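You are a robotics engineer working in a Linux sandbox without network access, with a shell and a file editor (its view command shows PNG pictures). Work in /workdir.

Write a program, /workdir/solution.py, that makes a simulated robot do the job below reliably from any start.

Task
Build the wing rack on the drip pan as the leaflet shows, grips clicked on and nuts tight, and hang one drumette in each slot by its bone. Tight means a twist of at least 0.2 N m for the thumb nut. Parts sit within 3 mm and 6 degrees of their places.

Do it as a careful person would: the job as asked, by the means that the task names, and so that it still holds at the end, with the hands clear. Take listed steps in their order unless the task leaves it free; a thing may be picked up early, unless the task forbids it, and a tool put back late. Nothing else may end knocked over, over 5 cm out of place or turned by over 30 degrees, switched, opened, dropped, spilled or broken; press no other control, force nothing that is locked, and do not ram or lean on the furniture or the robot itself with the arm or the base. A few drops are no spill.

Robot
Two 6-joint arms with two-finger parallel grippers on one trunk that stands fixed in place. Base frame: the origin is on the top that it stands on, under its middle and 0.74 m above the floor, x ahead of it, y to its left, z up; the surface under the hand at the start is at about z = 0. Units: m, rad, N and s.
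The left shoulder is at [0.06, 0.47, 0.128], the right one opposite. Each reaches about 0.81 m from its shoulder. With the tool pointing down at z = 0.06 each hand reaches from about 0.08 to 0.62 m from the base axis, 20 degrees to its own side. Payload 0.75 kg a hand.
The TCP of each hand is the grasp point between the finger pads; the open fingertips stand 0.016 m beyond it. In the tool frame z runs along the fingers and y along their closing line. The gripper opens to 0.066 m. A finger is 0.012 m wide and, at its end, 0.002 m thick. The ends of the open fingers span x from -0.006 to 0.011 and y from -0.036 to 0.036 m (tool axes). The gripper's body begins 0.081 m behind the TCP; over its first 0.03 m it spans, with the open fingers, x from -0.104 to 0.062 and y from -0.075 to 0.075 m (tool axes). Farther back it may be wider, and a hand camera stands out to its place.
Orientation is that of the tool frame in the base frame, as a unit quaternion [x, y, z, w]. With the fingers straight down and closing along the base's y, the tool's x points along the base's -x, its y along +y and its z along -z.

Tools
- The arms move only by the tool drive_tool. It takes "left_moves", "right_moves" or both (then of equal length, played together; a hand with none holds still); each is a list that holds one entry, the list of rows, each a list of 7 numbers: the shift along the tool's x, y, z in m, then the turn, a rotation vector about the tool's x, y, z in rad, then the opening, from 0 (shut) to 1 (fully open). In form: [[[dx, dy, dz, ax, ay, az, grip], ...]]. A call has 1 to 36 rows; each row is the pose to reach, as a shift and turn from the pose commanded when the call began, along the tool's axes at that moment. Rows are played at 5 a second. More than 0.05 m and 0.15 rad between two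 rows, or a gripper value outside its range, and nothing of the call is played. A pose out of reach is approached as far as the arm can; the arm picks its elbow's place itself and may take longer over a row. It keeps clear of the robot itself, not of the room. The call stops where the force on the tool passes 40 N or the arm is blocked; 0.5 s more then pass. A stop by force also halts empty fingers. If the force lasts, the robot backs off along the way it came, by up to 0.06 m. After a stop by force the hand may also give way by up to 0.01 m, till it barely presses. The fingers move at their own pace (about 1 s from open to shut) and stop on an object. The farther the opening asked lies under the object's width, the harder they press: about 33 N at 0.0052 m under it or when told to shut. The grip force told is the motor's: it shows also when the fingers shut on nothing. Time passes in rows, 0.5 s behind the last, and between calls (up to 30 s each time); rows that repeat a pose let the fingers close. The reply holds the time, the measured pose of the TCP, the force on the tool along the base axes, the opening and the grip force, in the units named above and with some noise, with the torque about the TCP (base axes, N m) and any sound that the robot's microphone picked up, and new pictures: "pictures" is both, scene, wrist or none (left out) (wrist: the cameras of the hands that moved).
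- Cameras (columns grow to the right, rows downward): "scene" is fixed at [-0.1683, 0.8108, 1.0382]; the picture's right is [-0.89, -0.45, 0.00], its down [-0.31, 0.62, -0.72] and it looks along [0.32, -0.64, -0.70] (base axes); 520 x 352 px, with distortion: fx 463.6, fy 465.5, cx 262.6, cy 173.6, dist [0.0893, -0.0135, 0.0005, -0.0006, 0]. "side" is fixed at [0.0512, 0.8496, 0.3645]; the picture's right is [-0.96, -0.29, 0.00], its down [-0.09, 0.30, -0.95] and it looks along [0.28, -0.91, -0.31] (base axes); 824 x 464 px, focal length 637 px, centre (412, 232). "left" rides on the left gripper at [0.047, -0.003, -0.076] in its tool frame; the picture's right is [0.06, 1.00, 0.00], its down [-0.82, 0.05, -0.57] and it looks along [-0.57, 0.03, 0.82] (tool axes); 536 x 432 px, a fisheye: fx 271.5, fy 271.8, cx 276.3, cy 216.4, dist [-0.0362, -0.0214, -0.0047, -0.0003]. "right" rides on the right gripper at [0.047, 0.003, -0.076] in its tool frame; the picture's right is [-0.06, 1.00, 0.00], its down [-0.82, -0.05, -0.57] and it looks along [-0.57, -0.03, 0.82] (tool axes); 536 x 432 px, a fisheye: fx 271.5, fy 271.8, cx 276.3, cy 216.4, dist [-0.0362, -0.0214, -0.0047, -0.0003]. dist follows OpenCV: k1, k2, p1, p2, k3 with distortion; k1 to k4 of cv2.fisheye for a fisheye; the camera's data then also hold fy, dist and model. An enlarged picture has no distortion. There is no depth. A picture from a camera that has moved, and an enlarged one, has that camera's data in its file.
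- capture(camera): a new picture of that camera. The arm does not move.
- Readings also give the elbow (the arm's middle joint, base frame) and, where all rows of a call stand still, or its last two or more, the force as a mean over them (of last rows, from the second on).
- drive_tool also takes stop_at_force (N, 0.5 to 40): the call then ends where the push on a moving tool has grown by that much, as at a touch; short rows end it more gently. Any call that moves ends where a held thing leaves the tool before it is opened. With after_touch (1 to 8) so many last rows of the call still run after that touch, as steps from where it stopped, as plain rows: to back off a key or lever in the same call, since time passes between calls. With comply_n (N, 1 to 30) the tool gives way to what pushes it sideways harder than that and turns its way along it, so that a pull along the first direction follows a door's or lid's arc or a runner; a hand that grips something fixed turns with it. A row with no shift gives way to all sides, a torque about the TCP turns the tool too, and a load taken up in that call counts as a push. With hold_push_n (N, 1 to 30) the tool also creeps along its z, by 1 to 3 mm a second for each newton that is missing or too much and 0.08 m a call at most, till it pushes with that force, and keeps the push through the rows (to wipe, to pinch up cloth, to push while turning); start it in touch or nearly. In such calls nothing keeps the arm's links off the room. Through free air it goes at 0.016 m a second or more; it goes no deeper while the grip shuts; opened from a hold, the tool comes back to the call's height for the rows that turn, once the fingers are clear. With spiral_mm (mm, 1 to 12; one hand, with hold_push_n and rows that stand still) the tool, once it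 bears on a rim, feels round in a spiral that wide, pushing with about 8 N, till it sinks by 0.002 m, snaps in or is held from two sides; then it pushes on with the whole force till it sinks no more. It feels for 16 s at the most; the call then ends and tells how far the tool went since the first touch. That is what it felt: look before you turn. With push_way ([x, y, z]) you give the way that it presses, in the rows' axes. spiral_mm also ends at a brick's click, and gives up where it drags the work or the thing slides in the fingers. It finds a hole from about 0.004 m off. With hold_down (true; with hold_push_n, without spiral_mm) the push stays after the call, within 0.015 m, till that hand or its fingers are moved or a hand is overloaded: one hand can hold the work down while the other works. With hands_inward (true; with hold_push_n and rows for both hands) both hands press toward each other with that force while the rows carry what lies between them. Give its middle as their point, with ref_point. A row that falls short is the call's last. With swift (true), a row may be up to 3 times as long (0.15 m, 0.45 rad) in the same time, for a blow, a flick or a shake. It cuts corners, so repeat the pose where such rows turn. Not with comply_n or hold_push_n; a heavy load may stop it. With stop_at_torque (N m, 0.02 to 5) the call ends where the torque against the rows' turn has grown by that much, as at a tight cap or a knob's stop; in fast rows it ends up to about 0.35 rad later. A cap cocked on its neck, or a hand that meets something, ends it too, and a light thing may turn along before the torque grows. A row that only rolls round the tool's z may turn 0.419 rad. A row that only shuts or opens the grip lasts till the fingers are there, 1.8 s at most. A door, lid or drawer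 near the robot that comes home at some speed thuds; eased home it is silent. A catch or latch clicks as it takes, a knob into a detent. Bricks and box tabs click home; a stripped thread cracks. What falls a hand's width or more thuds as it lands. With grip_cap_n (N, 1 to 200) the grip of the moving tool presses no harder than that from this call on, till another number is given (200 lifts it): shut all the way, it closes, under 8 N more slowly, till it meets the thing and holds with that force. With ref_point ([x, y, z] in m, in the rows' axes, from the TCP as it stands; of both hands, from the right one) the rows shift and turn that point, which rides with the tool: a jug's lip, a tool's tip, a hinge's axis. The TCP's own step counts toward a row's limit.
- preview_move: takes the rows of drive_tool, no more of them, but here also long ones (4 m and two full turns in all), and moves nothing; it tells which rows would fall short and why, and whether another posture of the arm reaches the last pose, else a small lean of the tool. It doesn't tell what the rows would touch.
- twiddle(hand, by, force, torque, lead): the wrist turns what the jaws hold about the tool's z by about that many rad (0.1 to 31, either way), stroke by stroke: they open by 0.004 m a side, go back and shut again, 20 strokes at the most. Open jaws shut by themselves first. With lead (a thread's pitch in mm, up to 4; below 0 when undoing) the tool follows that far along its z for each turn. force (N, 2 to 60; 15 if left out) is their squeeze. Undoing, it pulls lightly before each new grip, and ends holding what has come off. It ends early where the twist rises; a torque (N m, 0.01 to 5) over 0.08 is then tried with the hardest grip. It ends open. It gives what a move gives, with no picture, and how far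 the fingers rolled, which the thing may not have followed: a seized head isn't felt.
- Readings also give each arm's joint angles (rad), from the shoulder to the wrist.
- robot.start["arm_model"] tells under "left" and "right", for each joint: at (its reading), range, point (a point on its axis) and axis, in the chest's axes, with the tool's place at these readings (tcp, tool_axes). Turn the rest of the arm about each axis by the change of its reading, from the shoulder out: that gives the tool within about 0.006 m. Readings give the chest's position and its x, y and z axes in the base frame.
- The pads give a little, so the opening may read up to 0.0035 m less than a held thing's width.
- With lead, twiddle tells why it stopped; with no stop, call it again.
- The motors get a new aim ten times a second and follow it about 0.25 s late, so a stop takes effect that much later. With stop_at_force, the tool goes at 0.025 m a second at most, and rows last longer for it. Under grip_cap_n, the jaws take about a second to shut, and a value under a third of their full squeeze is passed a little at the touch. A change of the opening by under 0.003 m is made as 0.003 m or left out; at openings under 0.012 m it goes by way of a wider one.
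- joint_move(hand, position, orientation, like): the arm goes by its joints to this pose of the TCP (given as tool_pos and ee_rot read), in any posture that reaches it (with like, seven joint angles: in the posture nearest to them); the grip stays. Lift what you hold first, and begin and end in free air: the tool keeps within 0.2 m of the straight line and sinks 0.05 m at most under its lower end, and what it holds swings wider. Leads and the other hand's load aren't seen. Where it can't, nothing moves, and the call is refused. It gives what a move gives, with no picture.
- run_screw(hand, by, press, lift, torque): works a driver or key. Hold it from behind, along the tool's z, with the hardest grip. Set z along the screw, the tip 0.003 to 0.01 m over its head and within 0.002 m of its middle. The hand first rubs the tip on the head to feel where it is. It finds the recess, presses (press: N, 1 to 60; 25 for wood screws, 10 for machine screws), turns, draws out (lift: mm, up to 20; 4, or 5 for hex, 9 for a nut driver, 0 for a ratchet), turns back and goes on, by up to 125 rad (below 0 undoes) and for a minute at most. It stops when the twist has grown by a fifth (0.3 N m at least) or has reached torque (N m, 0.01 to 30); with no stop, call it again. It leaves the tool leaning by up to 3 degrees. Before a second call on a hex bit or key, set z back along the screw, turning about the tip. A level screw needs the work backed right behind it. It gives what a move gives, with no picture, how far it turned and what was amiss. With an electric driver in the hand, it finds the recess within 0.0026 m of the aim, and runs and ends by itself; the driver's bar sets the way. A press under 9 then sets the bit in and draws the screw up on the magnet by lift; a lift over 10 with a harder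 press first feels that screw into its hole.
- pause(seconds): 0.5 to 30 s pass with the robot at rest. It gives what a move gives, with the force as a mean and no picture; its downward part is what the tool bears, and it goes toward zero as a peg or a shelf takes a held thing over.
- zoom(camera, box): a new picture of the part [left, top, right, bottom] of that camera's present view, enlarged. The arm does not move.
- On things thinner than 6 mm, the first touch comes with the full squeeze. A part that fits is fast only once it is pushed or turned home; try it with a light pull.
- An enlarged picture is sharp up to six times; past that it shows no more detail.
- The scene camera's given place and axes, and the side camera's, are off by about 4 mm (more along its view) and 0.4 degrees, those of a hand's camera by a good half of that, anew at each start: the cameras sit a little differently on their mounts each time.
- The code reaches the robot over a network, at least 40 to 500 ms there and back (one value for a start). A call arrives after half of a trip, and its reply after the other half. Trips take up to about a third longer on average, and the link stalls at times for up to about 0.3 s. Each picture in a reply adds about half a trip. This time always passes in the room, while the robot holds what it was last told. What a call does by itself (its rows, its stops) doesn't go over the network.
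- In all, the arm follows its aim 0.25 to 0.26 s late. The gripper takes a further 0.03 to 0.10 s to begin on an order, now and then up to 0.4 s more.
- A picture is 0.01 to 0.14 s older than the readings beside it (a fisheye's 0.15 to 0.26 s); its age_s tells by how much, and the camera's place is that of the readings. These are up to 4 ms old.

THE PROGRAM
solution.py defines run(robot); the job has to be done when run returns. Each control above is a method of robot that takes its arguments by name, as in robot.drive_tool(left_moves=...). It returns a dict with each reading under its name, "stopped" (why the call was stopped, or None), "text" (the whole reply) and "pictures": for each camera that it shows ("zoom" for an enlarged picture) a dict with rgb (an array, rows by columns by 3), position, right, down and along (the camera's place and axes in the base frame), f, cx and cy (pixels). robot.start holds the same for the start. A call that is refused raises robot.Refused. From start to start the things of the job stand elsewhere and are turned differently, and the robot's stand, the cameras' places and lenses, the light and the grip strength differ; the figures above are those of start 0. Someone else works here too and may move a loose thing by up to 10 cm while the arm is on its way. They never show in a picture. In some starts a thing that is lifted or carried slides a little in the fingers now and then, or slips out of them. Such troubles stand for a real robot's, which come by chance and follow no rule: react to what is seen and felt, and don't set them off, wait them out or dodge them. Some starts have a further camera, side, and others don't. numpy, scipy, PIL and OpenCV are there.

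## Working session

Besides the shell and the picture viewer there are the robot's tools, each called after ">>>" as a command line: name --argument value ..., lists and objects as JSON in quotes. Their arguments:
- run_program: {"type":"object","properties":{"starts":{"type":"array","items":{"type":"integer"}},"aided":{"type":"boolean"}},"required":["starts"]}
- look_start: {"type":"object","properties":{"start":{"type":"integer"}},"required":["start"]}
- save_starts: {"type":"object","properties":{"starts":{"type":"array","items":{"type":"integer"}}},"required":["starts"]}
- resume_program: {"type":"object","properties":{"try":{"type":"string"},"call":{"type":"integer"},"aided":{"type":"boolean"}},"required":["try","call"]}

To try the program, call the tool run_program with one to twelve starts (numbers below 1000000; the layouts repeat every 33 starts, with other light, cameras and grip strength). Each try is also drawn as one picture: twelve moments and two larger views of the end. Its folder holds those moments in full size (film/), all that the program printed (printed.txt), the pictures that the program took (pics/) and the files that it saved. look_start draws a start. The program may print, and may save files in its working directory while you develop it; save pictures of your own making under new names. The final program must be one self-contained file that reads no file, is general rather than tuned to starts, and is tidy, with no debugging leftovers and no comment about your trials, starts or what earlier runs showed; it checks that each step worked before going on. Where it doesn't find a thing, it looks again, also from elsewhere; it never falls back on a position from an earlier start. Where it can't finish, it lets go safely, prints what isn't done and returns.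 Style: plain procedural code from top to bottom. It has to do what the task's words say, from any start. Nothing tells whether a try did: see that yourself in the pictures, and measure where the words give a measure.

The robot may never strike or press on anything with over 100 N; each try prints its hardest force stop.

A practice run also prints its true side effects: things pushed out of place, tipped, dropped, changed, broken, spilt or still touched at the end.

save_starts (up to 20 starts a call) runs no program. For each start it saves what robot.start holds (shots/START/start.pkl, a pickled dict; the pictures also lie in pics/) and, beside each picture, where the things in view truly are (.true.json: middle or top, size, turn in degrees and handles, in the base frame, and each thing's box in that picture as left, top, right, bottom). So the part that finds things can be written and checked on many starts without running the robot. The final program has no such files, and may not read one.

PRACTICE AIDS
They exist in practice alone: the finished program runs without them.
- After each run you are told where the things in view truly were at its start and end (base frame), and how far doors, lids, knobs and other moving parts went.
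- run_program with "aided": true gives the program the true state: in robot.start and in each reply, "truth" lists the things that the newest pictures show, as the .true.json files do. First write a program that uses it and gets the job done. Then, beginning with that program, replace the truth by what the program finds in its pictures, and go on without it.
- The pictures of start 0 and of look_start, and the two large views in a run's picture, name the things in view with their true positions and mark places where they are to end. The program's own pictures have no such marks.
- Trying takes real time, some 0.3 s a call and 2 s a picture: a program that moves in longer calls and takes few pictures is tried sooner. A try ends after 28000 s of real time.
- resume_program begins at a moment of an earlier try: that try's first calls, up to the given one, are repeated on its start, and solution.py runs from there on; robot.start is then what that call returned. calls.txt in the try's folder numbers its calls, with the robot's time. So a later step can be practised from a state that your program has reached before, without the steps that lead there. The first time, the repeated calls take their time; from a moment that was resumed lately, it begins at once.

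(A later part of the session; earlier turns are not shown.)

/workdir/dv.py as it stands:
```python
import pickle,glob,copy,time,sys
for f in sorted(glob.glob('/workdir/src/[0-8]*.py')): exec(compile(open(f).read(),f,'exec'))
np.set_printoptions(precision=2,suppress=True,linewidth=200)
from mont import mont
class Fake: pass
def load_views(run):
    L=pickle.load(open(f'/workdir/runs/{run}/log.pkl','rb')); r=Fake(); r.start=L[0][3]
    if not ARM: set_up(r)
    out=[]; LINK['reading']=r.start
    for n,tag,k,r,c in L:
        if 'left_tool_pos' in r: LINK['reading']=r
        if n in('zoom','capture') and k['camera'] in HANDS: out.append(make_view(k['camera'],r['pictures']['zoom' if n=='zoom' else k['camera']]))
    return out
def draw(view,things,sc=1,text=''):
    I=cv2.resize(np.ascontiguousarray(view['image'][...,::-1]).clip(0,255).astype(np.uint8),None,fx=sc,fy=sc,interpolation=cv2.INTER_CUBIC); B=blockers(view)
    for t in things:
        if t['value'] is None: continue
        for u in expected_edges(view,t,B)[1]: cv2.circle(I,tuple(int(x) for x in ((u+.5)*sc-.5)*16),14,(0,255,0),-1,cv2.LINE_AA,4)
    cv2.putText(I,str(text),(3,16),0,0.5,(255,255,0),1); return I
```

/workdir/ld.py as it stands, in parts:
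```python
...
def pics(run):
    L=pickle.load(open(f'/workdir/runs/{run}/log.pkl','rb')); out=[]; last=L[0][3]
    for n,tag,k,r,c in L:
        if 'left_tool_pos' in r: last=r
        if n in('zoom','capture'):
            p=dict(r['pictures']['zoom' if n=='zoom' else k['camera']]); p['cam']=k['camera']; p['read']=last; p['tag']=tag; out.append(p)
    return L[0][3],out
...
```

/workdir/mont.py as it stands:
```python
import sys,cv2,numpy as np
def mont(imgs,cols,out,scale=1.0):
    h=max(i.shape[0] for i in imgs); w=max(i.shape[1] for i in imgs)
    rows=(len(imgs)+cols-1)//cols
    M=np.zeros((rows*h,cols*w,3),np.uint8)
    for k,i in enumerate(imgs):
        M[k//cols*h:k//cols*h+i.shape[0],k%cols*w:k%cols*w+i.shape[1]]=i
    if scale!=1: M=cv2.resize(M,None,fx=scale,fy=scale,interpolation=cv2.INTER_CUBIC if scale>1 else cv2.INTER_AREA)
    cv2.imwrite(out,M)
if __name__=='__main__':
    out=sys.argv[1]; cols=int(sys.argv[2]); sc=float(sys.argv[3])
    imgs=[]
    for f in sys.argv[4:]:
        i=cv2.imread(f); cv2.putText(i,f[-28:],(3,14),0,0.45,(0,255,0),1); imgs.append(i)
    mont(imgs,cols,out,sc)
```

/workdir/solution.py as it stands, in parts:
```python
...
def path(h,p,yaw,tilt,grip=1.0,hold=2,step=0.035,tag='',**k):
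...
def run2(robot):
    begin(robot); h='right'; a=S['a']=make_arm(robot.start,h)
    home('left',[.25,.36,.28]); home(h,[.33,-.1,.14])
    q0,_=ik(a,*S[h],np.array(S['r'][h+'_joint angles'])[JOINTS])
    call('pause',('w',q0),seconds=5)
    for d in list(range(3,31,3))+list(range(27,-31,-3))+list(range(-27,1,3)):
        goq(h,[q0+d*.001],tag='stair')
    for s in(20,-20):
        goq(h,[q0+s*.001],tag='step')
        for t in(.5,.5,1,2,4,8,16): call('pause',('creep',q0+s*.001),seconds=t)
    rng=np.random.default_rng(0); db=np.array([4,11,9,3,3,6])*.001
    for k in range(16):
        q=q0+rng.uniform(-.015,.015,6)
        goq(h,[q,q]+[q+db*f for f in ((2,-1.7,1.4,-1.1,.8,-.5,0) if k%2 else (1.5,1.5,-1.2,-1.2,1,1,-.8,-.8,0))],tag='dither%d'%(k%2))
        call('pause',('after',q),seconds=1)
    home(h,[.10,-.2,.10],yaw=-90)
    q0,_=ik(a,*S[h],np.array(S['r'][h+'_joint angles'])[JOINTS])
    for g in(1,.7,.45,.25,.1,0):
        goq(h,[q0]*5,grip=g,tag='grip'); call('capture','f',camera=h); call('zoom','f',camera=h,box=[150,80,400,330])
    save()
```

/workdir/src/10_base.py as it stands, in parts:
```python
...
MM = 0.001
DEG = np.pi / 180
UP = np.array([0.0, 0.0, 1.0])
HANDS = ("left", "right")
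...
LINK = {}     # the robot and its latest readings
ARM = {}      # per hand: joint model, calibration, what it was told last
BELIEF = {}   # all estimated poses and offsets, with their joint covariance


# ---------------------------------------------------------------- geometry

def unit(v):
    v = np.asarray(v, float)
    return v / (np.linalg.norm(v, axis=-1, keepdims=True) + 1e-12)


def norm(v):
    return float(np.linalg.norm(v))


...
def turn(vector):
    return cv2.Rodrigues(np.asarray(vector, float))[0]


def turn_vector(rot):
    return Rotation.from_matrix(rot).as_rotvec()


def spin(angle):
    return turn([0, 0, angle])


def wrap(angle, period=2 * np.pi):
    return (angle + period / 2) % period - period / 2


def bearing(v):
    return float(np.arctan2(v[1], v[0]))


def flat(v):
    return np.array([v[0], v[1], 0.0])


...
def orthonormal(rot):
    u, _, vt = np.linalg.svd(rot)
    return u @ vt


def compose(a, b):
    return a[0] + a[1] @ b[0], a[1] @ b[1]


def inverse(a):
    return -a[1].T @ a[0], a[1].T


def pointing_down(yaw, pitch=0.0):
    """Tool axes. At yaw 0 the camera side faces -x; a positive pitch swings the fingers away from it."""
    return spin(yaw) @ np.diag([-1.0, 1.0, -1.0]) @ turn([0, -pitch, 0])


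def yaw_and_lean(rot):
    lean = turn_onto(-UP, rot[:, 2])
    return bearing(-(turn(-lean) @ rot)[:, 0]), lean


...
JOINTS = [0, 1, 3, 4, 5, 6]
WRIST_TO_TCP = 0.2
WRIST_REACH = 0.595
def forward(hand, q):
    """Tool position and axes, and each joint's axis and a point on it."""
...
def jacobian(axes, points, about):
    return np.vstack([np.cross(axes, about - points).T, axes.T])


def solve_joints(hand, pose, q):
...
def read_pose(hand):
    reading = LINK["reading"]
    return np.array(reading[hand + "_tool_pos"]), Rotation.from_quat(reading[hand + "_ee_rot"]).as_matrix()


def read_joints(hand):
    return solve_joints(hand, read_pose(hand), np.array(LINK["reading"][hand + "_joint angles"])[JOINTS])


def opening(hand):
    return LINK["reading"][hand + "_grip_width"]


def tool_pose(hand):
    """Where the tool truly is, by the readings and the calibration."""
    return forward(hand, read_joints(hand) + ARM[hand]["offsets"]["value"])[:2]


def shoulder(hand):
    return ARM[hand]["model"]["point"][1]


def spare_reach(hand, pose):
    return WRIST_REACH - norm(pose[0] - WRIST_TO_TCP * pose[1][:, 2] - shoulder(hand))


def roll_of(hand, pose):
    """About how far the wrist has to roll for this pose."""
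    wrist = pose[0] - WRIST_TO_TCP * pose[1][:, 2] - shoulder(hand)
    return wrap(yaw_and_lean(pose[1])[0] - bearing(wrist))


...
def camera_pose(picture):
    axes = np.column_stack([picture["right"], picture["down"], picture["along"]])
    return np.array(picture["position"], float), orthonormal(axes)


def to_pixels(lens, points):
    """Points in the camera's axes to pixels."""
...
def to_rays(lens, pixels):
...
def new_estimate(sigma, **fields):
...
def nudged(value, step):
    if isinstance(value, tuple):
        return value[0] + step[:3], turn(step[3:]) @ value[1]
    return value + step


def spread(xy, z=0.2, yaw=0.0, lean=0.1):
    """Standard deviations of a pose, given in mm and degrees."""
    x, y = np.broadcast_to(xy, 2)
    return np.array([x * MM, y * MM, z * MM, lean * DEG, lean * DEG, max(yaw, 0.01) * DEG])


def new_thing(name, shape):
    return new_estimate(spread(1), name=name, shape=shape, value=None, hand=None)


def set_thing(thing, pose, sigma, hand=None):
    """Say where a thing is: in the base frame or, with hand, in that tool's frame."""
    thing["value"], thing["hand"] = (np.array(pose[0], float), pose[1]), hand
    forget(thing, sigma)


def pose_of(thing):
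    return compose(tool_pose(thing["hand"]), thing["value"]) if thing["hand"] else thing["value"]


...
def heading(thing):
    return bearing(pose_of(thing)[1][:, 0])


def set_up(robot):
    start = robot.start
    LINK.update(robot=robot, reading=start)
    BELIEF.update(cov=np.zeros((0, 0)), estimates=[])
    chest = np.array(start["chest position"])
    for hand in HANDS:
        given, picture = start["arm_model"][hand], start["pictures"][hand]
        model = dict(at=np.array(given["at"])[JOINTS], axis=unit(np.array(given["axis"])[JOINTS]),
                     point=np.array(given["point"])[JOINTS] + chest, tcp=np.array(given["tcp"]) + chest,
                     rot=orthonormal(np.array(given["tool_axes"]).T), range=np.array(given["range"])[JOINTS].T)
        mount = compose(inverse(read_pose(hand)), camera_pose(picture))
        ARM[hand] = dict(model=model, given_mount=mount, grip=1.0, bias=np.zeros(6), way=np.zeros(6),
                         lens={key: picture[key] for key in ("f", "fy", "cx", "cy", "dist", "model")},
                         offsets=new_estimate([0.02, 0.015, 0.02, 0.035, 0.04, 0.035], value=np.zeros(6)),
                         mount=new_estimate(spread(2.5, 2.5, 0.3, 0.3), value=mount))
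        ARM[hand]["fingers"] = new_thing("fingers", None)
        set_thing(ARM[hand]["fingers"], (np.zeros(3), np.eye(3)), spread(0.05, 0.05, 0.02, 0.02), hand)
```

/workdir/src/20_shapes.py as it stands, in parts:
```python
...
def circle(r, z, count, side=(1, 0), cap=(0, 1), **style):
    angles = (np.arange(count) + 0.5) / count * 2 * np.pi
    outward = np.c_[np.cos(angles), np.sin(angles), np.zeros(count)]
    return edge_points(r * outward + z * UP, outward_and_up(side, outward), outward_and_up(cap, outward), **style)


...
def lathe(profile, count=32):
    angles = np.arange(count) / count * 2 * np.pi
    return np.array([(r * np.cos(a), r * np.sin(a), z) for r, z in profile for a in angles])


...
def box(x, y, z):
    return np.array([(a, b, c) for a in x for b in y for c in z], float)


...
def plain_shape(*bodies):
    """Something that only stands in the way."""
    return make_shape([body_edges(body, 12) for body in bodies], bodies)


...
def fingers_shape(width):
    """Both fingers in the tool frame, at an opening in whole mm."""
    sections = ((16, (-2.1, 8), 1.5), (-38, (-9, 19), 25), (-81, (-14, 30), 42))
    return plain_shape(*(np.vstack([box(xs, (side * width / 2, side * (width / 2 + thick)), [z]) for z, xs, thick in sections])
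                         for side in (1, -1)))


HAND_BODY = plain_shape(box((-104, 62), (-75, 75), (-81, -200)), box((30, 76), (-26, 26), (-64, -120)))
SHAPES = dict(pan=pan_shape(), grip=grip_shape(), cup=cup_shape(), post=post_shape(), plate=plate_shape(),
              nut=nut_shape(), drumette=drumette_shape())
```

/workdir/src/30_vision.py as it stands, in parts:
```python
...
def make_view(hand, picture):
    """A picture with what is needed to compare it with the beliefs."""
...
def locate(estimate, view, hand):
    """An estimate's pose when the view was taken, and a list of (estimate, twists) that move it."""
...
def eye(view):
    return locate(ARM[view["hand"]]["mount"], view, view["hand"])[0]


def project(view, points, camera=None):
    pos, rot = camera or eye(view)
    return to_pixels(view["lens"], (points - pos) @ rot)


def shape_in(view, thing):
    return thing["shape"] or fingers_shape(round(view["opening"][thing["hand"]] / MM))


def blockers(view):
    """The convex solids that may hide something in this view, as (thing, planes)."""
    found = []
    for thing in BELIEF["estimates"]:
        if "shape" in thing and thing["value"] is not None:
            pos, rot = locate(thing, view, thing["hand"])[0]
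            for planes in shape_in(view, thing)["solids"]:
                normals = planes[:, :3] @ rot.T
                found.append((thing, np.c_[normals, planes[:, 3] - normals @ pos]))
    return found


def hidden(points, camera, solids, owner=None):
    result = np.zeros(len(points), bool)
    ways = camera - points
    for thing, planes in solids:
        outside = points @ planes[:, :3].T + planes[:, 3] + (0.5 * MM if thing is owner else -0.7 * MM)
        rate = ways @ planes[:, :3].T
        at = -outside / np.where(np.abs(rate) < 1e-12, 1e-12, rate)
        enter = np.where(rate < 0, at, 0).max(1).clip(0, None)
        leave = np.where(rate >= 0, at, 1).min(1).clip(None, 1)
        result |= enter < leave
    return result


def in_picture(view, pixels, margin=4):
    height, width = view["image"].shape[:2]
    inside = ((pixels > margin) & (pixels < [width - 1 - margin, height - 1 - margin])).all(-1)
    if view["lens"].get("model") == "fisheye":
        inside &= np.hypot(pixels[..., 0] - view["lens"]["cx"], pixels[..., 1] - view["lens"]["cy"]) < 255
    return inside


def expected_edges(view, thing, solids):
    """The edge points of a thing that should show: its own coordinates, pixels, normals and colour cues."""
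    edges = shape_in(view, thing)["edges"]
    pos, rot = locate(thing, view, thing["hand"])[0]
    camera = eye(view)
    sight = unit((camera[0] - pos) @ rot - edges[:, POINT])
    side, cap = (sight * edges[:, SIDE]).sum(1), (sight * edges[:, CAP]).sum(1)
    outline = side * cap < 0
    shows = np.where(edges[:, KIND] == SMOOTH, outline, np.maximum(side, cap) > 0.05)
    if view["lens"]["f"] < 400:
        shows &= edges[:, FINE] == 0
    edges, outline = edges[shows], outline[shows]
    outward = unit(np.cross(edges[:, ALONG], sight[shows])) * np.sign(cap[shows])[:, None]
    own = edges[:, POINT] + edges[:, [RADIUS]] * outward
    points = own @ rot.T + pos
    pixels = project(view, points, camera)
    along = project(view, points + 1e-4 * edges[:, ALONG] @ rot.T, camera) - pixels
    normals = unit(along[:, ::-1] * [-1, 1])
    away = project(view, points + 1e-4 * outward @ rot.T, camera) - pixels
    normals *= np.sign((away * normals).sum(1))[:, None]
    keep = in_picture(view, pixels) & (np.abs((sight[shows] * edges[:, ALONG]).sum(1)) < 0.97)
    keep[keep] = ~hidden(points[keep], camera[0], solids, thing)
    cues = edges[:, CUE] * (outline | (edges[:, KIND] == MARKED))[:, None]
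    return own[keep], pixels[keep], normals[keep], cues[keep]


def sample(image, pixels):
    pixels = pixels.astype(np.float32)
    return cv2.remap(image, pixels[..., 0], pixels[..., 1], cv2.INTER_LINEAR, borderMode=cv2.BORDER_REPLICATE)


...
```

View /workdir/v/a.png

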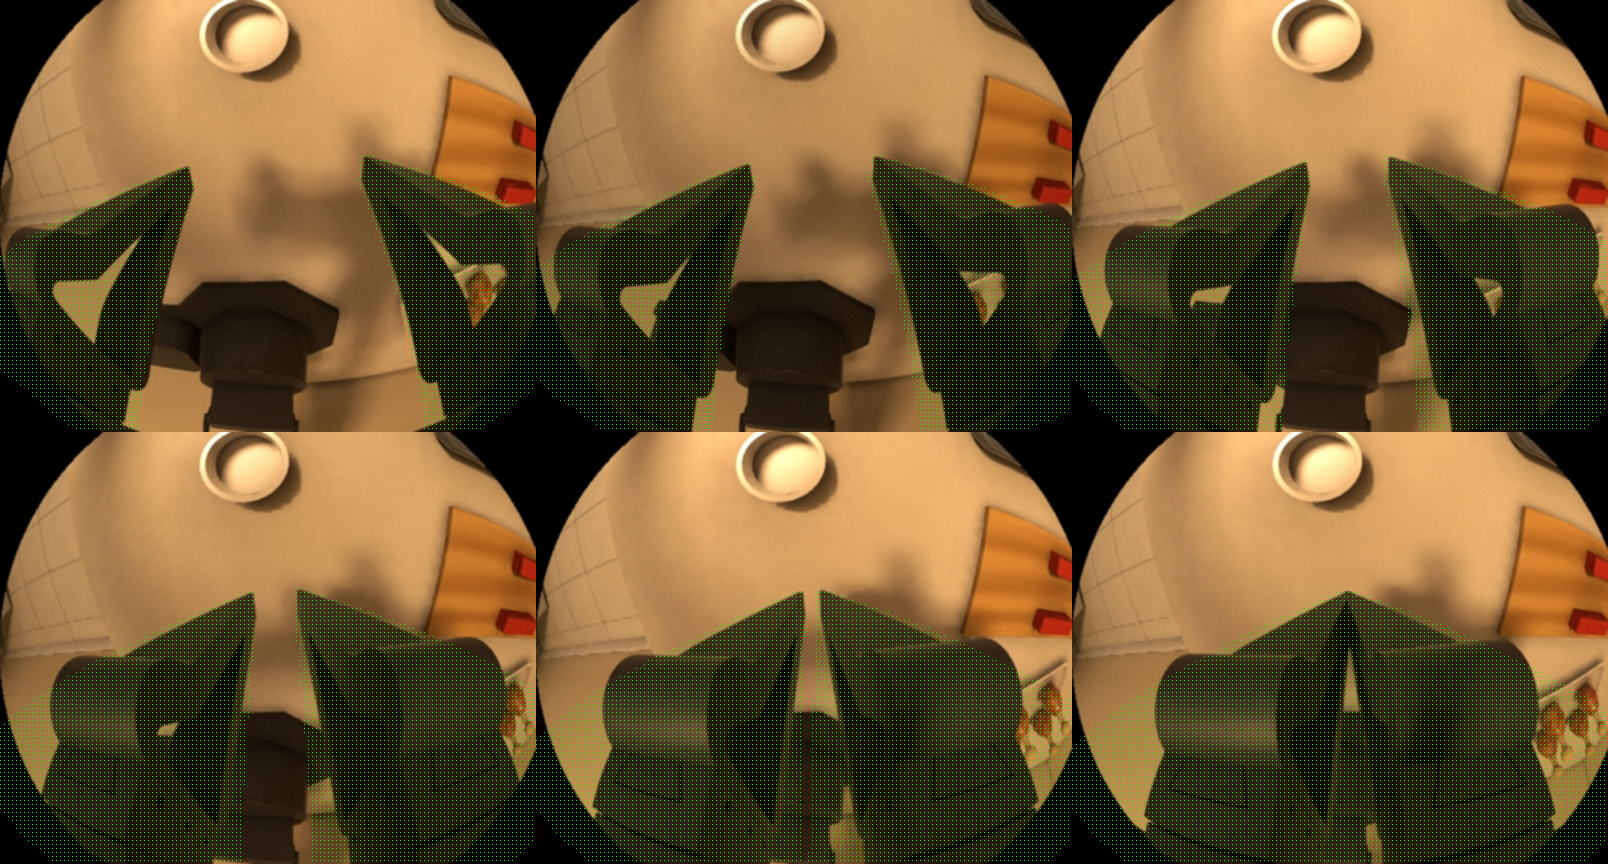

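```bash
cd /workdir && python - <<'E'
s=open('src/20_shapes.py').read()
a=s.index('    sections = ((16'); b=s.index('HAND_BODY')
s=s[:a]+'''    sections = ((16, (-2.1, 8), 1.5), (-38, (-9, 19), 25), (-81, (-14, 30), 42))
    finger = np.vstack([box(xs, (0, thickness), [z]) for z, xs, thickness in sections])
    knuckle = box((0, 26), (5, 30), (-46, -81))
    return plain_shape(*((body + (0, width / 2, 0)) * (1, side, 1) for body in (finger, knuckle) for side in (1, -1)))


'''+s[b:]
open('src/20_shapes.py','w').write(s)
E
cat > src/40_motion.py <<'E'
# ---------------------------------------------------------------- moving an arm
# Poses are true poses. Each is turned into the command that makes the soft, sticky joints stop there.

STIFFNESS = np.array([43.0, 265, 227, 10, 37, 10.4])           # N m per rad
SAG = np.array([0, 3.0, 3.0, 15, 12, 0]) * 1e-3                # rad per N m of the arm's own weight
PLAY = np.array([3.2, 9.5, 6.5, 1.2, 1.2, 5.0]) * 1e-3         # rad lost to friction
FULL_OPENING = 0.066


class Trouble(Exception):
    """A step did not work; it may be tried again."""


def call(control, **arguments):
    reply = getattr(LINK["robot"], control)(**arguments)
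    if "left_tool_pos" in reply:
        LINK["reading"] = reply
    return reply


def other(hand):
    return HANDS[hand == "left"]


def side_of(hand):
    return 1 if hand == "left" else -1


def held_by(hand):
    return next((thing for thing in THINGS if thing["hand"] == hand), None)


def aim_of(hand):
    """The true pose that the hand was last sent to."""
    return forward(hand, ARM[hand]["joints"] + ARM[hand]["offsets"]["value"])[:2]


def raised(pose, height):
    return pose[0] + height * UP, pose[1]


def command_for(hand, push=(0, 0, 0)):
    """The pose to command for the wanted joint angles, pushing with this force."""
    arm = ARM[hand]
    pos, rot, axes, points = forward(hand, arm["joints"] + arm["offsets"]["value"])
    wrist = pos - WRIST_TO_TCP * rot[:, 2]
    weights = ((1, 7.8, 0.3 * points[1] + 0.7 * points[2]), (2, 7.2, 0.37 * points[2] + 0.63 * wrist),
               (4, 7.0, wrist + 0.09 * rot[:, 2]))
    torque = sum(weight * jacobian(axes, points, at)[2] * (np.arange(6) <= last) for last, weight, at in weights)
    extra = SAG * torque + PLAY * arm["way"] + arm["bias"] + push @ jacobian(axes, points, pos)[:3] / STIFFNESS
    return forward(hand, arm["joints"] + extra)[:2]


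def take_stock(hand):
    """After a call that ended on its own: go on from where the hand is."""
    arm = ARM[hand]
    arm.update(joints=read_joints(hand), command=read_pose(hand), way=np.zeros(6), bias=np.zeros(6), in_step=False)


def get_in_step(hand):
    """Give the command anew in the base frame, since rows only tell changes. The hand must be free."""
    if not ARM[hand]["in_step"]:
        pos, rot = command_for(hand)
        call("joint_move", hand=hand, position=pos.tolist(), orientation=Rotation.from_matrix(rot).as_quat().tolist())
        ARM[hand].update(command=(pos, rot), in_step=True)


def play(hand, commands, **options):
    arm, rows, last = ARM[hand], [], ARM[hand]["command"]
    for pos, rot in commands:
        shift, twist = pos - last[0], turn_vector(rot @ last[1].T)
        count = int(max(norm(shift) / 0.049, norm(twist) / 0.148)) + 1
        rows += [nudged(last, np.r_[shift, twist] * (k + 1) / count) for k in range(count)]
        last = pos, rot
    for first in range(0, len(rows), 36):
        steps = [compose(inverse(arm["command"]), pose) for pose in rows[first:first + 36]]
        moves = [[*shift.tolist(), *turn_vector(twist).tolist(), arm["grip"]] for shift, twist in steps]
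        reply = call("drive_tool", **{hand + "_moves": [moves]}, **options)
        arm["command"] = rows[first:first + 36][-1]
        if reply["stopped"]:
            take_stock(hand)
            raise Trouble(f"the {hand} hand was stopped: {reply['stopped']}")
    return reply


def follow(hand, poses, rest=0, **options):
    arm, commands = ARM[hand], []
    for pose in poses:
        joints = solve_joints(hand, pose, arm["joints"] + arm["offsets"]["value"]) - arm["offsets"]["value"]
        arm["way"] = np.clip(arm["way"] + (joints - arm["joints"]) / 0.002, -1, 1)
        arm["joints"] = joints
        commands.append(command_for(hand))
    return play(hand, commands + commands[-1:] * rest, **options)


def within_reach(hand, pose):
    """The pose, drawn toward the shoulder if the arm is too short for it."""
    wrist = pose[0] - WRIST_TO_TCP * pose[1][:, 2] - shoulder(hand)
    if norm(wrist) <= WRIST_REACH:
        return pose
    across = np.sqrt(max(WRIST_REACH ** 2 - wrist[2] ** 2, 0.01))
    return pose[0] - flat(wrist) + across * unit(flat(wrist)), pose[1]


def between(hand, start, end, step, ease=False):
    """Poses on the straight way, turning the way round that the wrist can."""
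    (yaw, lean), (end_yaw, end_lean) = yaw_and_lean(start[1]), yaw_and_lean(end[1])
    swing = wrap((end_yaw - roll_of(hand, end)) - (yaw - roll_of(hand, start)))
    change = roll_of(hand, end) - roll_of(hand, start) + swing
    angle = np.hypot(change, norm(end_lean - lean))
    count = int(max(norm(end[0] - start[0]) / step, angle / min(0.14, 8 * step))) + 1
    shares = list(np.arange(1, count + 1) / count)
    if ease:
        shares[-1:] = 1 - np.array([0.45, 0.15, 0]) / count
    return [within_reach(hand, (start[0] + share * (end[0] - start[0]),
                                turn(lean + share * (end_lean - lean)) @ pointing_down(yaw + share * change)))
            for share in shares]


def move(hand, pose, step=0.012, rest=0):
    return follow(hand, between(hand, aim_of(hand), pose, step, ease=step > 0.005), rest)


def settle(hand, tolerance=1 * MM, height=3 * MM, tip=None):
    """Correct until the tip (a point in the tool frame) is this near its aim.

    The heavy joints stick, so the last millimetres sideways are made up with the wrist.
    """
    arm, tip = ARM[hand], np.zeros(3) if tip is None else tip
    for attempt in range(8):
        joints = read_joints(hand)
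        pos, rot, axes, points = forward(hand, joints + arm["offsets"]["value"])
        rates = jacobian(axes, points, pos + rot @ tip)[:3]
        error = arm["joints"] - joints
        miss = rates @ error
        step = np.where(np.abs(error) > np.array([4, 6, 6, 99, 99, 9]) * 1e-3, error, 0)
        if abs(miss[2]) > height:
            step[1] = (miss[2] - rates[2, 2] * step[2]) / rates[2, 1]
        elif norm(miss[:2]) < tolerance and (attempt > 2 or not step[[0, 5]].any()):
            break
        step[3:5] = np.linalg.lstsq(rates[:2, 3:5], (miss - rates @ step)[:2], rcond=0.05)[0]
        arm["way"] = np.where(np.abs(step) > 5e-4, np.sign(step), arm["way"])
        arm["bias"] += step
        play(hand, [command_for(hand)] * 2)
    return miss


def set_grip(hand, width, **options):
    ARM[hand]["grip"] = float(np.clip(width / FULL_OPENING, 0, 1))
    return play(hand, [ARM[hand]["command"]], **options)


# ---------------------------------------------------------------- keeping clear

def gap_to(points, shape):
    return min((points @ planes[:, :3].T + planes[:, 3]).max(1).min() for planes in shape["solids"])


def surroundings(hand, ignore=()):
    """What this hand may run into, as (pose, shape)."""
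    found = [(pose_of(thing), thing["shape"]) for thing in THINGS
             if thing["value"] is not None and thing["hand"] != hand and not any(thing is one for one in ignore)]
    return found + [(tool_pose(other(hand)), HAND_BODY), (tool_pose(other(hand)), fingers_shape(66))] + FIXTURES


def clearance(pose, width, things, load=None, enough=0.03):
    """The least gap between the hand at this pose, with its load (pose in the hand, shape), and the things."""
    parts = [(pose, fingers_shape(round(width / MM))), (pose, HAND_BODY)]
    if load:
        parts.append((compose(pose, load[0]), load[1]))
    least = enough
    for (pos, rot), shape in parts:
        points = shape["bulk"] @ rot.T + pos
        low, high = points.min(0) - least, points.max(0) + least
        for (at, axes), solid in things:
            if norm(np.clip(at, low, high) - at) < solid["size"]:
                near = solid["bulk"] @ axes.T + at
                if (near.min(0) < high).all() and (near.max(0) > low).all():
                    least = min(least, gap_to((near - pos) @ rot, shape), gap_to((points - at) @ axes, solid))
    return least


def can_reach(hand, pose, spare=0.0):
    wrist = pose[0] - WRIST_TO_TCP * pose[1][:, 2] - shoulder(hand)
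    return spare_reach(hand, pose) >= spare and abs(roll_of(hand, pose)) < 160 * DEG and norm(wrist[:2]) > 0.11


def travel(hand, goal, rest=2):
    """Go to a pose in free air, as high over the things as need be."""
    arm, thing = ARM[hand], held_by(hand)
    start, goal, things = aim_of(hand), within_reach(hand, goal), surroundings(hand)
    load, width = thing and (thing["value"], thing["shape"]), opening(hand)
    hang = -((thing["shape"]["bulk"] @ thing["value"][1].T + thing["value"][0]) @ start[1].T)[:, 2].min() if thing else 0.02
    lowest = max(hang, 0.02) + (0.11 if norm(flat(goal[0] - start[0])) > 0.08 else 0)
    step, routes = 0.025 if thing else 0.04, []
    ends = [clearance(pose, width, things, load) for pose in (start, goal)]
    for height in lowest + np.arange(0, 0.25, 0.03):
        over = [within_reach(hand, raised(pose, max(0, height - pose[0][2]))) for pose in (start, goal)]
        stops = [start] + [pose for pose, end in zip(over, (start, goal)) if pose[0][2] > end[0][2] + MM] + [goal]
        legs = list(zip(stops, stops[1:]))
        short = max(min(0.025, *(gap + 0.25 * norm(pose[0] - end[0]) for gap, end in zip(ends, (start, goal))))
                    - clearance(pose, width, things, load) for a, b in legs for pose in between(hand, a, b, 0.03))
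        routes.append((short, height, legs))
        if short < 4 * MM:
            break
    legs = min(routes, key=lambda route: route[0] + 0.02 * route[1])[2]
    arm["bias"][[0, 3, 4, 5]] = 0
    follow(hand, [pose for a, b in legs for pose in between(hand, a, b, step, ease=True)], rest)
    get_in_step(hand)


def park(hand):
    """Rest the hand beside its own shoulder, out of the other's way."""
    place = np.array([0.3, 0.45 * side_of(hand), 0.27])
    if norm(aim_of(hand)[0] - place) > 0.05:
        travel(hand, (place, pointing_down(0)), rest=0)


# ---------------------------------------------------------------- taking pictures

def viewpoint(hand, target, yaw, distance, pitch=0.0, off=10 * DEG):
    """The tool pose whose camera sees the target in the band that the fingers leave free."""
    rot = pointing_down(yaw, pitch)
    camera = target - distance * rot @ [-np.sin(off), 0, np.cos(off)]
    return camera - rot @ ARM[hand]["mount"]["value"][0], rot


def wide_view(hand):
    return make_view(hand, call("capture", camera=hand)["pictures"][hand])


def close_view(hand, points, margin=12):
    """An enlarged picture of these points, or the whole one if they spread too far."""
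    arm = ARM[hand]
    pos, rot = compose(tool_pose(hand), arm["mount"]["value"])
    pixels = to_pixels(arm["lens"], (np.array(points) - pos) @ rot)
    middle, half = (pixels.max(0) + pixels.min(0)) / 2, np.maximum(np.ptp(pixels, axis=0) / 2 + margin, 36)
    corners = np.clip([middle - half, middle + half], 0, arm["size"])
    if half.max() > 150 or np.ptp(corners, axis=0).min() < 30:
        return wide_view(hand)
    return make_view(hand, call("zoom", camera=hand, box=corners.astype(int).ravel().tolist())["pictures"]["zoom"])
E
python - <<'E'
s=open('/workdir/src/10_base.py').read()
s=s.replace('BELIEF = {}   # all estimated poses and offsets, with their joint covariance\n','''BELIEF = {}   # all estimated poses and offsets, with their joint covariance
THINGS = []   # the estimates that stand for things on the table
FIXTURES = []  # (pose, shape) of what never moves
''')
a=s.index('def set_up')
s=s[:a].rstrip()+'\n'
s=s.replace('''def new_thing(name, shape):
    return new_estimate(spread(1), name=name, shape=shape, value=None, hand=None)
''','''def new_thing(name, shape):
    THINGS.append(new_estimate(spread(1), name=name, shape=shape, value=None, hand=None, done=False))
    return THINGS[-1]
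''')
open('/workdir/src/10_base.py','w').write(s)
E
cat > src/45_setup.py <<'E'
def set_up(robot):
    start = robot.start
    LINK.update(robot=robot, reading=start)
    BELIEF.update(cov=np.zeros((0, 0)), estimates=[])
    THINGS.clear()
    chest, level = np.array(start["chest position"]), np.eye(3)
    for hand in HANDS:
        given, picture = start["arm_model"][hand], start["pictures"][hand]
        model = dict(at=np.array(given["at"])[JOINTS], axis=unit(np.array(given["axis"])[JOINTS]),
                     point=np.array(given["point"])[JOINTS] + chest, tcp=np.array(given["tcp"]) + chest,
                     rot=orthonormal(np.array(given["tool_axes"]).T))
        mount = compose(inverse(read_pose(hand)), camera_pose(picture))
        ARM[hand] = dict(model=model, given_mount=mount, grip=1.0, size=picture["rgb"].shape[1::-1],
                         lens={key: picture[key] for key in ("f", "fy", "cx", "cy", "dist", "model")},
                         offsets=new_estimate([0.02, 0.015, 0.02, 0.035, 0.04, 0.035], value=np.zeros(6)),
                         mount=new_estimate(spread(2.5, 2.5, 0.3, 0.3), value=mount))
        take_stock(hand)
    pole = plain_shape(lathe([(48, 0), (48, 45), (24, 110)], 12), lathe([(24, 0), (24, 700)], 12))
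    base = plain_shape(lathe([(115, 0), (115, 20), (65, 80), (65, 170)], 12))
    FIXTURES[:] = [((np.zeros(3), level), pole)] + [((flat(shoulder(hand)), level), base) for hand in HANDS]
E
python - <<'E'
s=open('/workdir/src/30_vision.py').read()
a=s.index('def shape_in'); b=s.index('def hidden')
s=s[:a]+'''def blockers(view):
    """The convex solids that may hide something in this view, as (thing, planes)."""
    placed = [(thing, locate(thing, view, thing["hand"])[0], thing["shape"]) for thing in THINGS if thing["value"] is not None]
    for hand in HANDS:
        pose = forward(hand, view["joints"][hand] + ARM[hand]["offsets"]["value"])[:2]
        placed.append((None, pose, fingers_shape(round(view["opening"][hand] / MM))))
        if hand != view["hand"]:
            placed.append((None, pose, HAND_BODY))
    found = []
    for thing, (pos, rot), shape in placed:
        for planes in shape["solids"]:
            normals = planes[:, :3] @ rot.T
            found.append((thing, np.c_[normals, planes[:, 3] - normals @ pos]))
    return found


'''+s[b:]
s=s.replace('shape_in(view, thing)["edges"]','thing["shape"]["edges"]')
s=s.replace('(0.5 * MM if thing is owner else -0.7 * MM)','(0.5 * MM if owner and thing is owner else -0.7 * MM)')
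open('/workdir/src/30_vision.py','w').write(s)
E
cat > t19.py <<'E'
from dv import *
V=load_views('007_start0')
def top(view,z,n=0.003):
    g=np.mgrid[-0.1:0.7:n,-0.7:0.7:n]; P=np.stack([g[0],g[1],g[0]*0+z],-1); u=project(view,P)
    return sample(view['image'],u)
for k in (0,5):
    v=V[k]; I=v['image']; T=top(v,0.0); 
    ref=np.median(T[T.sum(2)>60],0); print(ref)
    for n,p in dict(pan=(.33,-.0,0.003),pan2=(.42,-.09,.003),table=(.15,-.1,0),board=(.25,-.235,.008),plate=(.321,.16,.023),meat=(.285,-.425,.03),meat2=(.346,-.4,.03),cup=(.094,-.151,0.01)).items():
        u=project(v,np.array([p])); c=sample(I,u[None])[0,0]; l=np.log((c+6)/(ref+6)); print(n,u[0],c,np.array([l[1],l[0]-l[1],l[2]-l[1]]))
E
python t19.py
```

```text
[121.17  94.4   64.91]
pan [314.63  28.28] [110.64  87.85  64.  ] [-0.07 -0.02  0.05]
pan2 [386.16 143.17] [82.05 66.55 47.34] [-0.32 -0.04  0.04]
table [117.32 117.1 ] [237.06 178.74 111.64] [ 0.61  0.04 -0.1 ]
board [202.68 237.8 ] [208.77 124.05  42.63] [ 0.26  0.27 -0.64]
plate [329.08 -82.63] [105.91  84.82  59.81] [-0.1  -0.03  0.03]
meat [226.12 336.35] [154.2   79.65  35.93] [-0.16  0.39 -0.37]
meat2 [265.39 333.92] [122.08  60.15  21.38] [-0.42  0.42 -0.53]
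cup [ 80.39 162.29] [96.89 70.65 42.39] [-0.27  0.06 -0.11]
[150.6  103.95  64.23]
pan [304.96 253.89] [108.45  87.08  62.37] [-0.17 -0.15  0.14]
pan2 [223.28 280.97] [100.7   81.95  59.25] [-0.22 -0.16  0.15]
table [275.79  88.36] [251.65 189.77 118.9 ] [ 0.58 -0.08 -0.  ]
board [131.91 148.16] [162.26  91.54  29.95] [-0.12  0.19 -0.55]
plate [407.36 282.69] [38.94 24.22 10.88] [-1.29  0.04 -0.13]
meat [ 28.48 154.21] [104.69  53.    19.07] [-0.62  0.28 -0.41]
meat2 [ 40.48 193.4 ] [116.99  55.74  14.88] [-0.58  0.34 -0.64]
cup [241.09  21.12] [208.02 159.98 104.38] [ 0.41 -0.1   0.04]
```

```bash
cd /workdir && cat > src/50_find.py <<'E'
# ---------------------------------------------------------------- finding things

CELL = 2.5 * MM
TABLE = np.stack(np.meshgrid(np.arange(-0.1, 0.72, CELL), np.arange(-0.7, 0.7, CELL), 0.0, indexing="ij"), -1)[:, :, 0]


def free_of_hands(view):
    """Which pixels show the scene rather than the hands or the lens's rim."""
    if "free" not in view:
        height, width = view["image"].shape[:2]
        pixels = np.stack(np.meshgrid(np.arange(2, width, 4), np.arange(2, height, 4)), -1)
        pos, rot = eye(view)
        ends = pos + 0.5 * to_rays(view["lens"], pixels.reshape(-1, 2)) @ rot.T
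        hands = [solid for solid in blockers(view) if solid[0] is None]
        free = ~hidden(ends, pos, hands).reshape(pixels.shape[:2]) & in_picture(view, pixels)
        view["free"] = cv2.resize(cv2.erode(free.astype(np.float32), np.ones((3, 3))), (width, height))
    return view["free"]


def colours(view):
    """Lightness, redness and blueness of every pixel, as logarithms relative to the bare table."""
    if "colours" not in view:
        logs = np.log(view["image"] + 8)
        found = np.dstack([logs[..., 1], logs[..., 0] - logs[..., 1], logs[..., 2] - logs[..., 1]])
        usable = found[(free_of_hands(view) > 0.5) & (view["image"].max(2) < 250)]
        view["colours"] = found - np.median(usable[usable[:, 0] > np.percentile(usable[:, 0], 65)], axis=0)
    return view["colours"]


def ramp(value, zero, one):
    return np.clip((value - zero) / (one - zero), 0, 1)


def from_above(view, image, height):
    """An image laid out on the table's grid as if all it shows were this high, and where that is known."""
    pixels = project(view, TABLE + height * UP)
    known = sample(free_of_hands(view), pixels) * in_picture(view, pixels) > 0.5
    return sample(image.astype(np.float32), pixels), known


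def pan_guess(view):
    """The pose at which a dark, cool rectangle of the pan's size fits best, and how well."""
    light, red, blue = np.moveaxis(colours(view), 2, 0)
    likely, known = from_above(view, ramp(light, -0.2, -0.5) * ramp(blue - red, -0.05, 0.1), 0.01)
    likely = ((2 * likely - 1) * known).astype(np.float32)
    grid, best = np.stack(np.mgrid[-76:77, -76:77], -1) * CELL, []
    for yaw in np.arange(-40, 41, 4) * DEG:
        inside = (np.abs(grid @ spin(yaw)[:2, :2]) - (0.1546, 0.0845)).max(2)
        pattern = (inside < 0) / (inside < 0).sum() - 0.5 * (np.abs(inside - 0.012) < 0.012) / (np.abs(inside - 0.012) < 0.012).sum()
        score = cv2.filter2D(likely, -1, pattern.astype(np.float32), borderType=cv2.BORDER_CONSTANT)
        best.append((score.max(), TABLE.reshape(-1, 3)[score.argmax()], yaw))
    score, pos, yaw = max(best, key=lambda one: one[0])
    return (pos, spin(yaw)), score


def calibrate(hand, pan):
    """Learn this arm's joint offsets from views of the pan from several sides."""
    toward, good = -90 * DEG * side_of(hand), 0
    for yaw, pitch, distance, along, across in ((0.5, 0, 0.33, -0.03, 0.03), (0.9, 15, 0.26, -0.04, 0.03), (1.7, 0, 0.24, 0.0, 0.05),
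                                               (1.2, 25, 0.2, 0.08, 0.02), (0.0, 15, 0.24, 0.0, 0.05), (-0.6, -10, 0.24, -0.08, 0.05),
                                               (0.6, -15, 0.2, -0.1, 0.04), (1.0, 10, 0.3, 0.0, 0.0), (0.2, 20, 0.27, 0.03, 0.03)):
        centre = np.array([0.33, 0, 0]) if pan["value"] is None else pose_of(pan)[0]
        target = centre + [along, across * side_of(hand), 0]
        travel(hand, viewpoint(hand, target, yaw * toward, distance, pitch * DEG))
        view = wide_view(hand)
        if pan["value"] is None:
            pose, score = pan_guess(view)
            note("pan guess", pose[0], bearing(pose[1][:, 0]) / DEG, score)
            if score < 0.5:
                continue
            set_thing(pan, pose, spread(25, 0.2, 4))
        good += fit([view], [pan], need=0.3)[0] >= 0.3
        if not good and hand == "right":
            pan["value"] = None
    return good
E
cat > src/80_main.py <<'E'
def run(robot):
    set_up(robot)
    pan = new_thing("pan", SHAPES["pan"])
    for hand in HANDS:
        park(hand)
    for hand in ("right", "left"):
        s = side_of(hand)
        note("calibrated", hand, calibrate(hand, pan), ARM[hand]["offsets"]["value"] * 1000, pose_of(pan)[0] * 1000, heading(pan) / DEG)
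        spots = [(0.47, 0.2, 0, 15), (0.33, 0.25, 0, 0), (0.18, 0.22, 0, 0), (0.03, 0.22, 0, 0), (0.2, 0.48, -90, 0), (0.45, 0.46, 0, 0),
                 (0.35, 0.36, -90, 0), (0.38, pose_of(pan)[0][1] * s + 0.195, -90, 0)]
        for x, y, yaw, pitch in spots:
            travel(hand, viewpoint(hand, np.array([x, y * s, 0]), yaw * s * DEG, 0.32, pitch * DEG))
            fit([wide_view(hand)], [pan], need=0.35)
        if hand == "right":
            for d in (0.595, 0.6, 0.604, 0.61):
                pose = (shoulder(hand) + [np.sqrt(d * d - 0.25 ** 2), 0, 0.05], pointing_down(0))
                shift, twist = compose(inverse(ARM[hand]["command"]), pose)
                note(d, call("preview_move", right_moves=[[[*shift, *turn_vector(twist), 1.0]]])["text"][:300])
            for k in range(5):
                travel(hand, (pose_of(pan)[0] + [-0.08 + 0.02 * k, -0.06, 0.1], pointing_down((20 + 25 * k) * DEG)))
                e = (aim_of(hand)[0] - tool_pose(hand)[0]) * 1000
                t = LINK["reading"]["time"]
                note("settle", e, settle(hand, 0.6 * MM) * 1000, LINK["reading"]["time"] - t)
                move(hand, raised(aim_of(hand), -0.03), 0.005)
                note("  down", (aim_of(hand)[0] - tool_pose(hand)[0]) * 1000)
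        park(hand)
    keep_state("surveyed")
E
cat > src/90_dev.py <<'E'
# ---------------------------------------------------------------- development only
import pickle, traceback, os, time as _time, copy as _copy
np.set_printoptions(precision=1, suppress=True, linewidth=200)
DEV = dict(n=0, calls=0, log=None, t0=0)


def note(*a):
    if DEV["log"] is None:
        DEV["log"] = open("log.txt", "w")
    print("%4d %6.1f" % (DEV["calls"], LINK["reading"]["time"]), *["%.2f" % x if isinstance(x, (float, np.floating)) else x for x in a], file=DEV["log"], flush=True)


def keep_state(name):
    shapes = {id(s): k for k, s in SHAPES.items()}
    saved = [(t, t["shape"]) for t in THINGS]
    for t, s in saved:
        t["shape"] = shapes.get(id(s), s)
    pickle.dump((ARM, BELIEF, THINGS, DEV["calls"], {k: v for k, v in LINK["reading"].items() if k not in ("pictures", "arm_model")}, FIXTURES, globals().get("JOB")), open("state_%s.pkl" % name, "wb"))
    for t, s in saved:
        t["shape"] = s
    note("state", name)


def take_state(data):
    a, b, c, DEV["calls"], reading, f, job = data
    ARM.clear(); ARM.update(a); BELIEF.clear(); BELIEF.update(b); THINGS[:] = c; FIXTURES[:] = f
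    LINK["reading"] = reading
    if job is not None:
        JOB.clear(); JOB.update(job)
    for t in THINGS:
        if isinstance(t["shape"], str):
            t["shape"] = SHAPES[t["shape"]]


_call, _fit, _make_view, _run = call, fit, make_view, run


def call(control, **arguments):
    reply = _call(control, **arguments)
    DEV["calls"] += 1
    if "left_tool_pos" in reply:
        extra = [l for l in reply["text"].split("\n") if l and not l.startswith(("left_", "right_", "chest", "time")) and "joints allow" not in l]
        if extra or reply["stopped"]:
            note("  *", control, reply["stopped"], " | ".join(extra)[:400])
    with open("replies.pkl", "ab") as f:
        pickle.dump((DEV["calls"], control, arguments, {k: v for k, v in reply.items() if k != "pictures"}, {h: _copy.deepcopy({k: ARM[h].get(k) for k in ("joints", "command", "way", "bias")}) for h in HANDS}), f)
    return reply


def make_view(hand, picture):
    view = _make_view(hand, picture)
    DEV["n"] += 1
    view["n"] = DEV["n"]
    pickle.dump(dict(view, image=cv2.imencode(".png", picture["rgb"])[1]), open("view_%03d.pkl" % DEV["n"], "wb"))
    return view


def overlay(view, things, text=""):
    image = np.ascontiguousarray(view["image"][..., ::-1]).clip(0, 255).astype(np.uint8)
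    solids = blockers(view)
    for t in things:
        if t["value"] is not None:
            for u in expected_edges(view, t, solids)[1]:
                cv2.circle(image, tuple(int(x) for x in u * 16), 12, (0, 255, 0), -1, cv2.LINE_AA, 4)
    cv2.putText(image, str(text), (3, 16), 0, 0.5, (255, 255, 0), 1)
    return image


def fit(views, things, need=None):
    if DEV.get("offline") or need is None:
        return _fit(views, things, need)
    DEV["f"] = DEV.get("f", 0) + 1
    name = "%03d_%d" % (views[-1]["n"], DEV["f"])
    saved = DEV["log"]; DEV["log"] = open(os.devnull, "w"); keep_state("fit" + name); DEV["log"] = saved
    pickle.dump(([v["n"] for v in views], [[t is x for x in THINGS].index(True) for t in things], need), open("args_fit%s.pkl" % name, "wb"))
    before = [t["value"] for t in things]
    shares = _fit(views, things, need)
    note("fit", name, " ".join("%s %.2f d%s r%s" % (t["name"], s, (t["value"][0] - b[0]) * 1000, turn_vector(t["value"][1] @ b[1].T) / DEG) for t, s, b in zip(things, shares, before)), "" if (shares >= need).all() else "REJECTED")
    for v in views:
        cv2.imwrite("fit_%s_%03d.jpg" % (name, v["n"]), overlay(v, things, name + " " + " ".join("%s %.2f" % (t["name"], s) for t, s in zip(things, shares))))
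    return shares


def run(robot):
    t0 = _time.time()
    try:
        _run(robot)
    except Exception:
        print(traceback.format_exc()[-900:])
        note(traceback.format_exc())
    note("end", "real", _time.time() - t0, "cpu", _time.process_time())
    keep_state("end")
E
cat > build.sh <<'E'
#!/bin/bash
# build.sh [dev] : joins src into solution.py
cd /workdir
{ for f in src/[0-8]*.py; do cat $f; printf '\n\n'; done; [ "$1" = dev ] && cat src/90_dev.py; [ -n "$2" ] && cat $2; } > solution.py
python -m py_compile solution.py && wc -l solution.py
E
chmod +x build.sh
cat > dv.py <<'E'
import pickle,glob,copy,time,sys,os,json
for f in sorted(glob.glob('/workdir/src/*.py')): exec(compile(open(f).read(),f,'exec'))
np.set_printoptions(precision=2,suppress=True,linewidth=200)
from mont import mont
DEV['offline']=True; DEV['log']=sys.stdout; make_view=_make_view
class Fake: pass
def rundir(run): return glob.glob(f'/workdir/runs/{run}*')[0] if not os.path.isdir(f'/workdir/runs/{run}') else f'/workdir/runs/{run}'
def state(run,name): take_state(pickle.load(open(f'{rundir(run)}/state_{name}.pkl','rb')))
def view_of(run,n):
    v=pickle.load(open(f'{rundir(run)}/view_{n:03d}.pkl','rb')); v['image']=cv2.GaussianBlur(cv2.imdecode(v['image'],1).astype(np.float32),(0,0),0.7); return v
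def fit_case(run,name):
    name=os.path.basename(glob.glob(f'{rundir(run)}/args_fit{name}*')[0])[8:-4]
    state(run,'fit'+name); a,b,need=pickle.load(open(f'{rundir(run)}/args_fit{name}.pkl','rb')); return [view_of(run,n) for n in a],[THINGS[k] for k in b],need
def replies(run):
    f=open(f'{rundir(run)}/replies.pkl','rb'); out=[]
    while True:
        try: out.append(pickle.load(f))
        except EOFError: return out
def bgr(view): return np.ascontiguousarray(view['image'][...,::-1]).clip(0,255).astype(np.uint8)
def draw(view,things,sc=1,text=''):
    I=cv2.resize(bgr(view),None,fx=sc,fy=sc,interpolation=cv2.INTER_CUBIC); B=blockers(view)
    for t in things:
        if t['value'] is None: continue
        for u in expected_edges(view,t,B)[1]: cv2.circle(I,tuple(int(x) for x in ((u+.5)*sc-.5)*16),14,(0,255,0),-1,cv2.LINE_AA,4)
    cv2.putText(I,str(text),(3,16),0,0.5,(255,255,0),1); return I
E
cat > fakebot.py <<'E'
from dv import *
class Bot:
    """kinematic stand-in, only for catching slips of the pen"""
    def __init__(s,n=0):
        s.start=pickle.load(open(f'/workdir/shots/{n}/start.pkl','rb')); s.r={k:v for k,v in s.start.items()}; s.r['stopped']=None; s.r['text']=''; s.cmd={}
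    def pose(s,h): return s.cmd.get(h) or (np.array(s.r[h+'_tool_pos']),Rotation.from_quat(s.r[h+'_ee_rot']).as_matrix())
    def put(s,h,p):
        s.cmd[h]=p; q=np.array(s.r[h+'_joint angles']); q[JOINTS]=solve_joints(h,p,q[JOINTS]); lo,hi=ARM[h]['model']['range']
        if (q[JOINTS]<lo).any() or (q[JOINTS]>hi).any(): print('RANGE',h,q,p[0])
        s.r=dict(s.r,**{h+'_tool_pos':list(p[0]),h+'_ee_rot':list(Rotation.from_matrix(p[1]).as_quat()),h+'_joint angles':list(q)})
    def drive_tool(s,**k):
        for h in HANDS:
            if h+'_moves' in k:
                rows=np.array(k[h+'_moves'][0]); p0=s.pose(h); d=np.diff(np.vstack([np.zeros(7),rows]),axis=0); assert len(rows)<=36 and np.linalg.norm(d[:,:3],axis=1).max()<.05
                for r in rows: s.put(h,compose(p0,(r[:3],turn(r[3:6]))))
                s.r['time']+=.2*len(rows)+.7; s.r[h+'_grip_width']=.066*r[6]
        return s.r
    def joint_move(s,hand,position,orientation): s.put(hand,(np.array(position),Rotation.from_quat(orientation).as_matrix())); return s.r
    def preview_move(s,**k): return {'text':''}
    def capture(s,camera):
        p,R=compose(s.pose(camera),ARM[camera]['given_mount']); return {'pictures':{camera:dict(s.start['pictures'][camera],position=p,right=R[:,0],down=R[:,1],along=R[:,2])}}
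if __name__=='__main__':
    os.makedirs('/tmp/fb',exist_ok=True); os.chdir('/tmp/fb'); import dv; dv.pan_guess=lambda v:((np.array([.373,.06,0]),np.eye(3)),1); dv.fit=lambda *a,**k:np.ones(3); run(Bot(4))
E
python fakebot.py 2>&1 | tail -30; ./build.sh dev
```

```text
  File "/workdir/src/90_dev.py", line 87, in run
    _run(robot)
    ~~~~^^^^^^^
  File "/workdir/src/80_main.py", line 5, in run
    park(hand)
    ~~~~^^^^^^
  File "/workdir/src/40_motion.py", line 216, in park
    travel(hand, (place, pointing_down(0)), rest=0)
    ~~~~~~^^^^^^^^^^^^^^^^^^^^^^^^^^^^^^^^^^^^^^^^^
  File "/workdir/src/40_motion.py", line 208, in travel
    follow(hand, [pose for a, b in legs for pose in between(hand, a, b, step, ease=True)], rest)
    ~~~~~~^^^^^^^^^^^^^^^^^^^^^^^^^^^^^^^^^^^^^^^^^^^^^^^^^^^^^^^^^^^^^^^^^^^^^^^^^^^^^^^^^^^^^^
  File "/workdir/src/40_motion.py", line 93, in follow
    return play(hand, commands + commands[-1:] * rest, **options)
  File "/workdir/src/40_motion.py", line 78, in play
    reply = call("drive_tool", **{hand + "_moves": [moves]}, **options)
  File "/workdir/src/90_dev.py", line 39, in call
    reply = _call(control, **arguments)
  File "/workdir/src/40_motion.py", line 15, in call
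    reply = getattr(LINK["robot"], control)(**arguments)
  File "/workdir/fakebot.py", line 15, in drive_tool
    for r in rows: s.put(h,compose(p0,(r[:3],turn(r[3:6]))))
                   ~~~~~^^^^^^^^^^^^^^^^^^^^^^^^^^^^^^^^^^^^
  File "/workdir/fakebot.py", line 8, in put
    s.cmd[h]=p; q=np.array(s.r[h+'_joint angles']); q[JOINTS]=solve_joints(h,p,q[JOINTS]); lo,hi=ARM[h]['model']['range']
                                                                                                 ~~~~~~~~~~~~~~~^^^^^^^^^
KeyError: 'range'

   0    0.0 end real 0.08 cpu 0.99
   0    0.0 state end
1135 solution.py
```

```bash
cd /workdir && sed -i 's/rot=orthonormal(np.array(given\["tool_axes"\]).T))/rot=orthonormal(np.array(given["tool_axes"]).T), range=np.array(given["range"])[JOINTS].T)/' src/45_setup.py && python fakebot.py 2>&1 | tail -30; ./build.sh dev
```

```text
   6    9.1 pan guess [0.37 0.06 0.  ] 0.00 1
  22   38.1 calibrated right 9 [0. 0. 0. 0. 0. 0.] [373.  60.   0.] 0.00
  39   61.9 0.59 
  40   61.9 0.60 
  41   61.9 0.60 
  42   61.9 0.61 
  51   74.6 settle [ 1.05 -2.14 -8.59] [-0.22  0.64 -0.01] 8.80
  52   76.7   down [ 0.24 -0.65  0.02]
  61   87.8 settle [-2.97 -2.32 -4.16] [ 0.96  1.75 -6.19] 8.80
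  62   89.9   down [ 0.56  1.09 10.13]
  71  101.0 settle [-2.33 -0.92  6.16] [ 0.94  1.59 -6.37] 8.80
  72  103.1   down [ 0.6   1.06 10.32]
  81  114.2 settle [-2.28 -0.68  6.33] [ 0.9   1.41 -6.57] 8.80
  82  116.3   down [ 0.63  1.04 10.52]
  91  127.4 settle [-2.18 -0.39  6.51] [ 0.81  1.19 -6.79] 8.80
  92  129.5   down [0.23 0.34 3.89]
 111  166.9 calibrated left 9 [0. 0. 0. 0. 0. 0.] [373.  60.   0.] 0.00
 128  193.0 state surveyed
 128  193.0 end real 2.15 cpu 2.91
 128  193.0 state end
1135 solution.py
```

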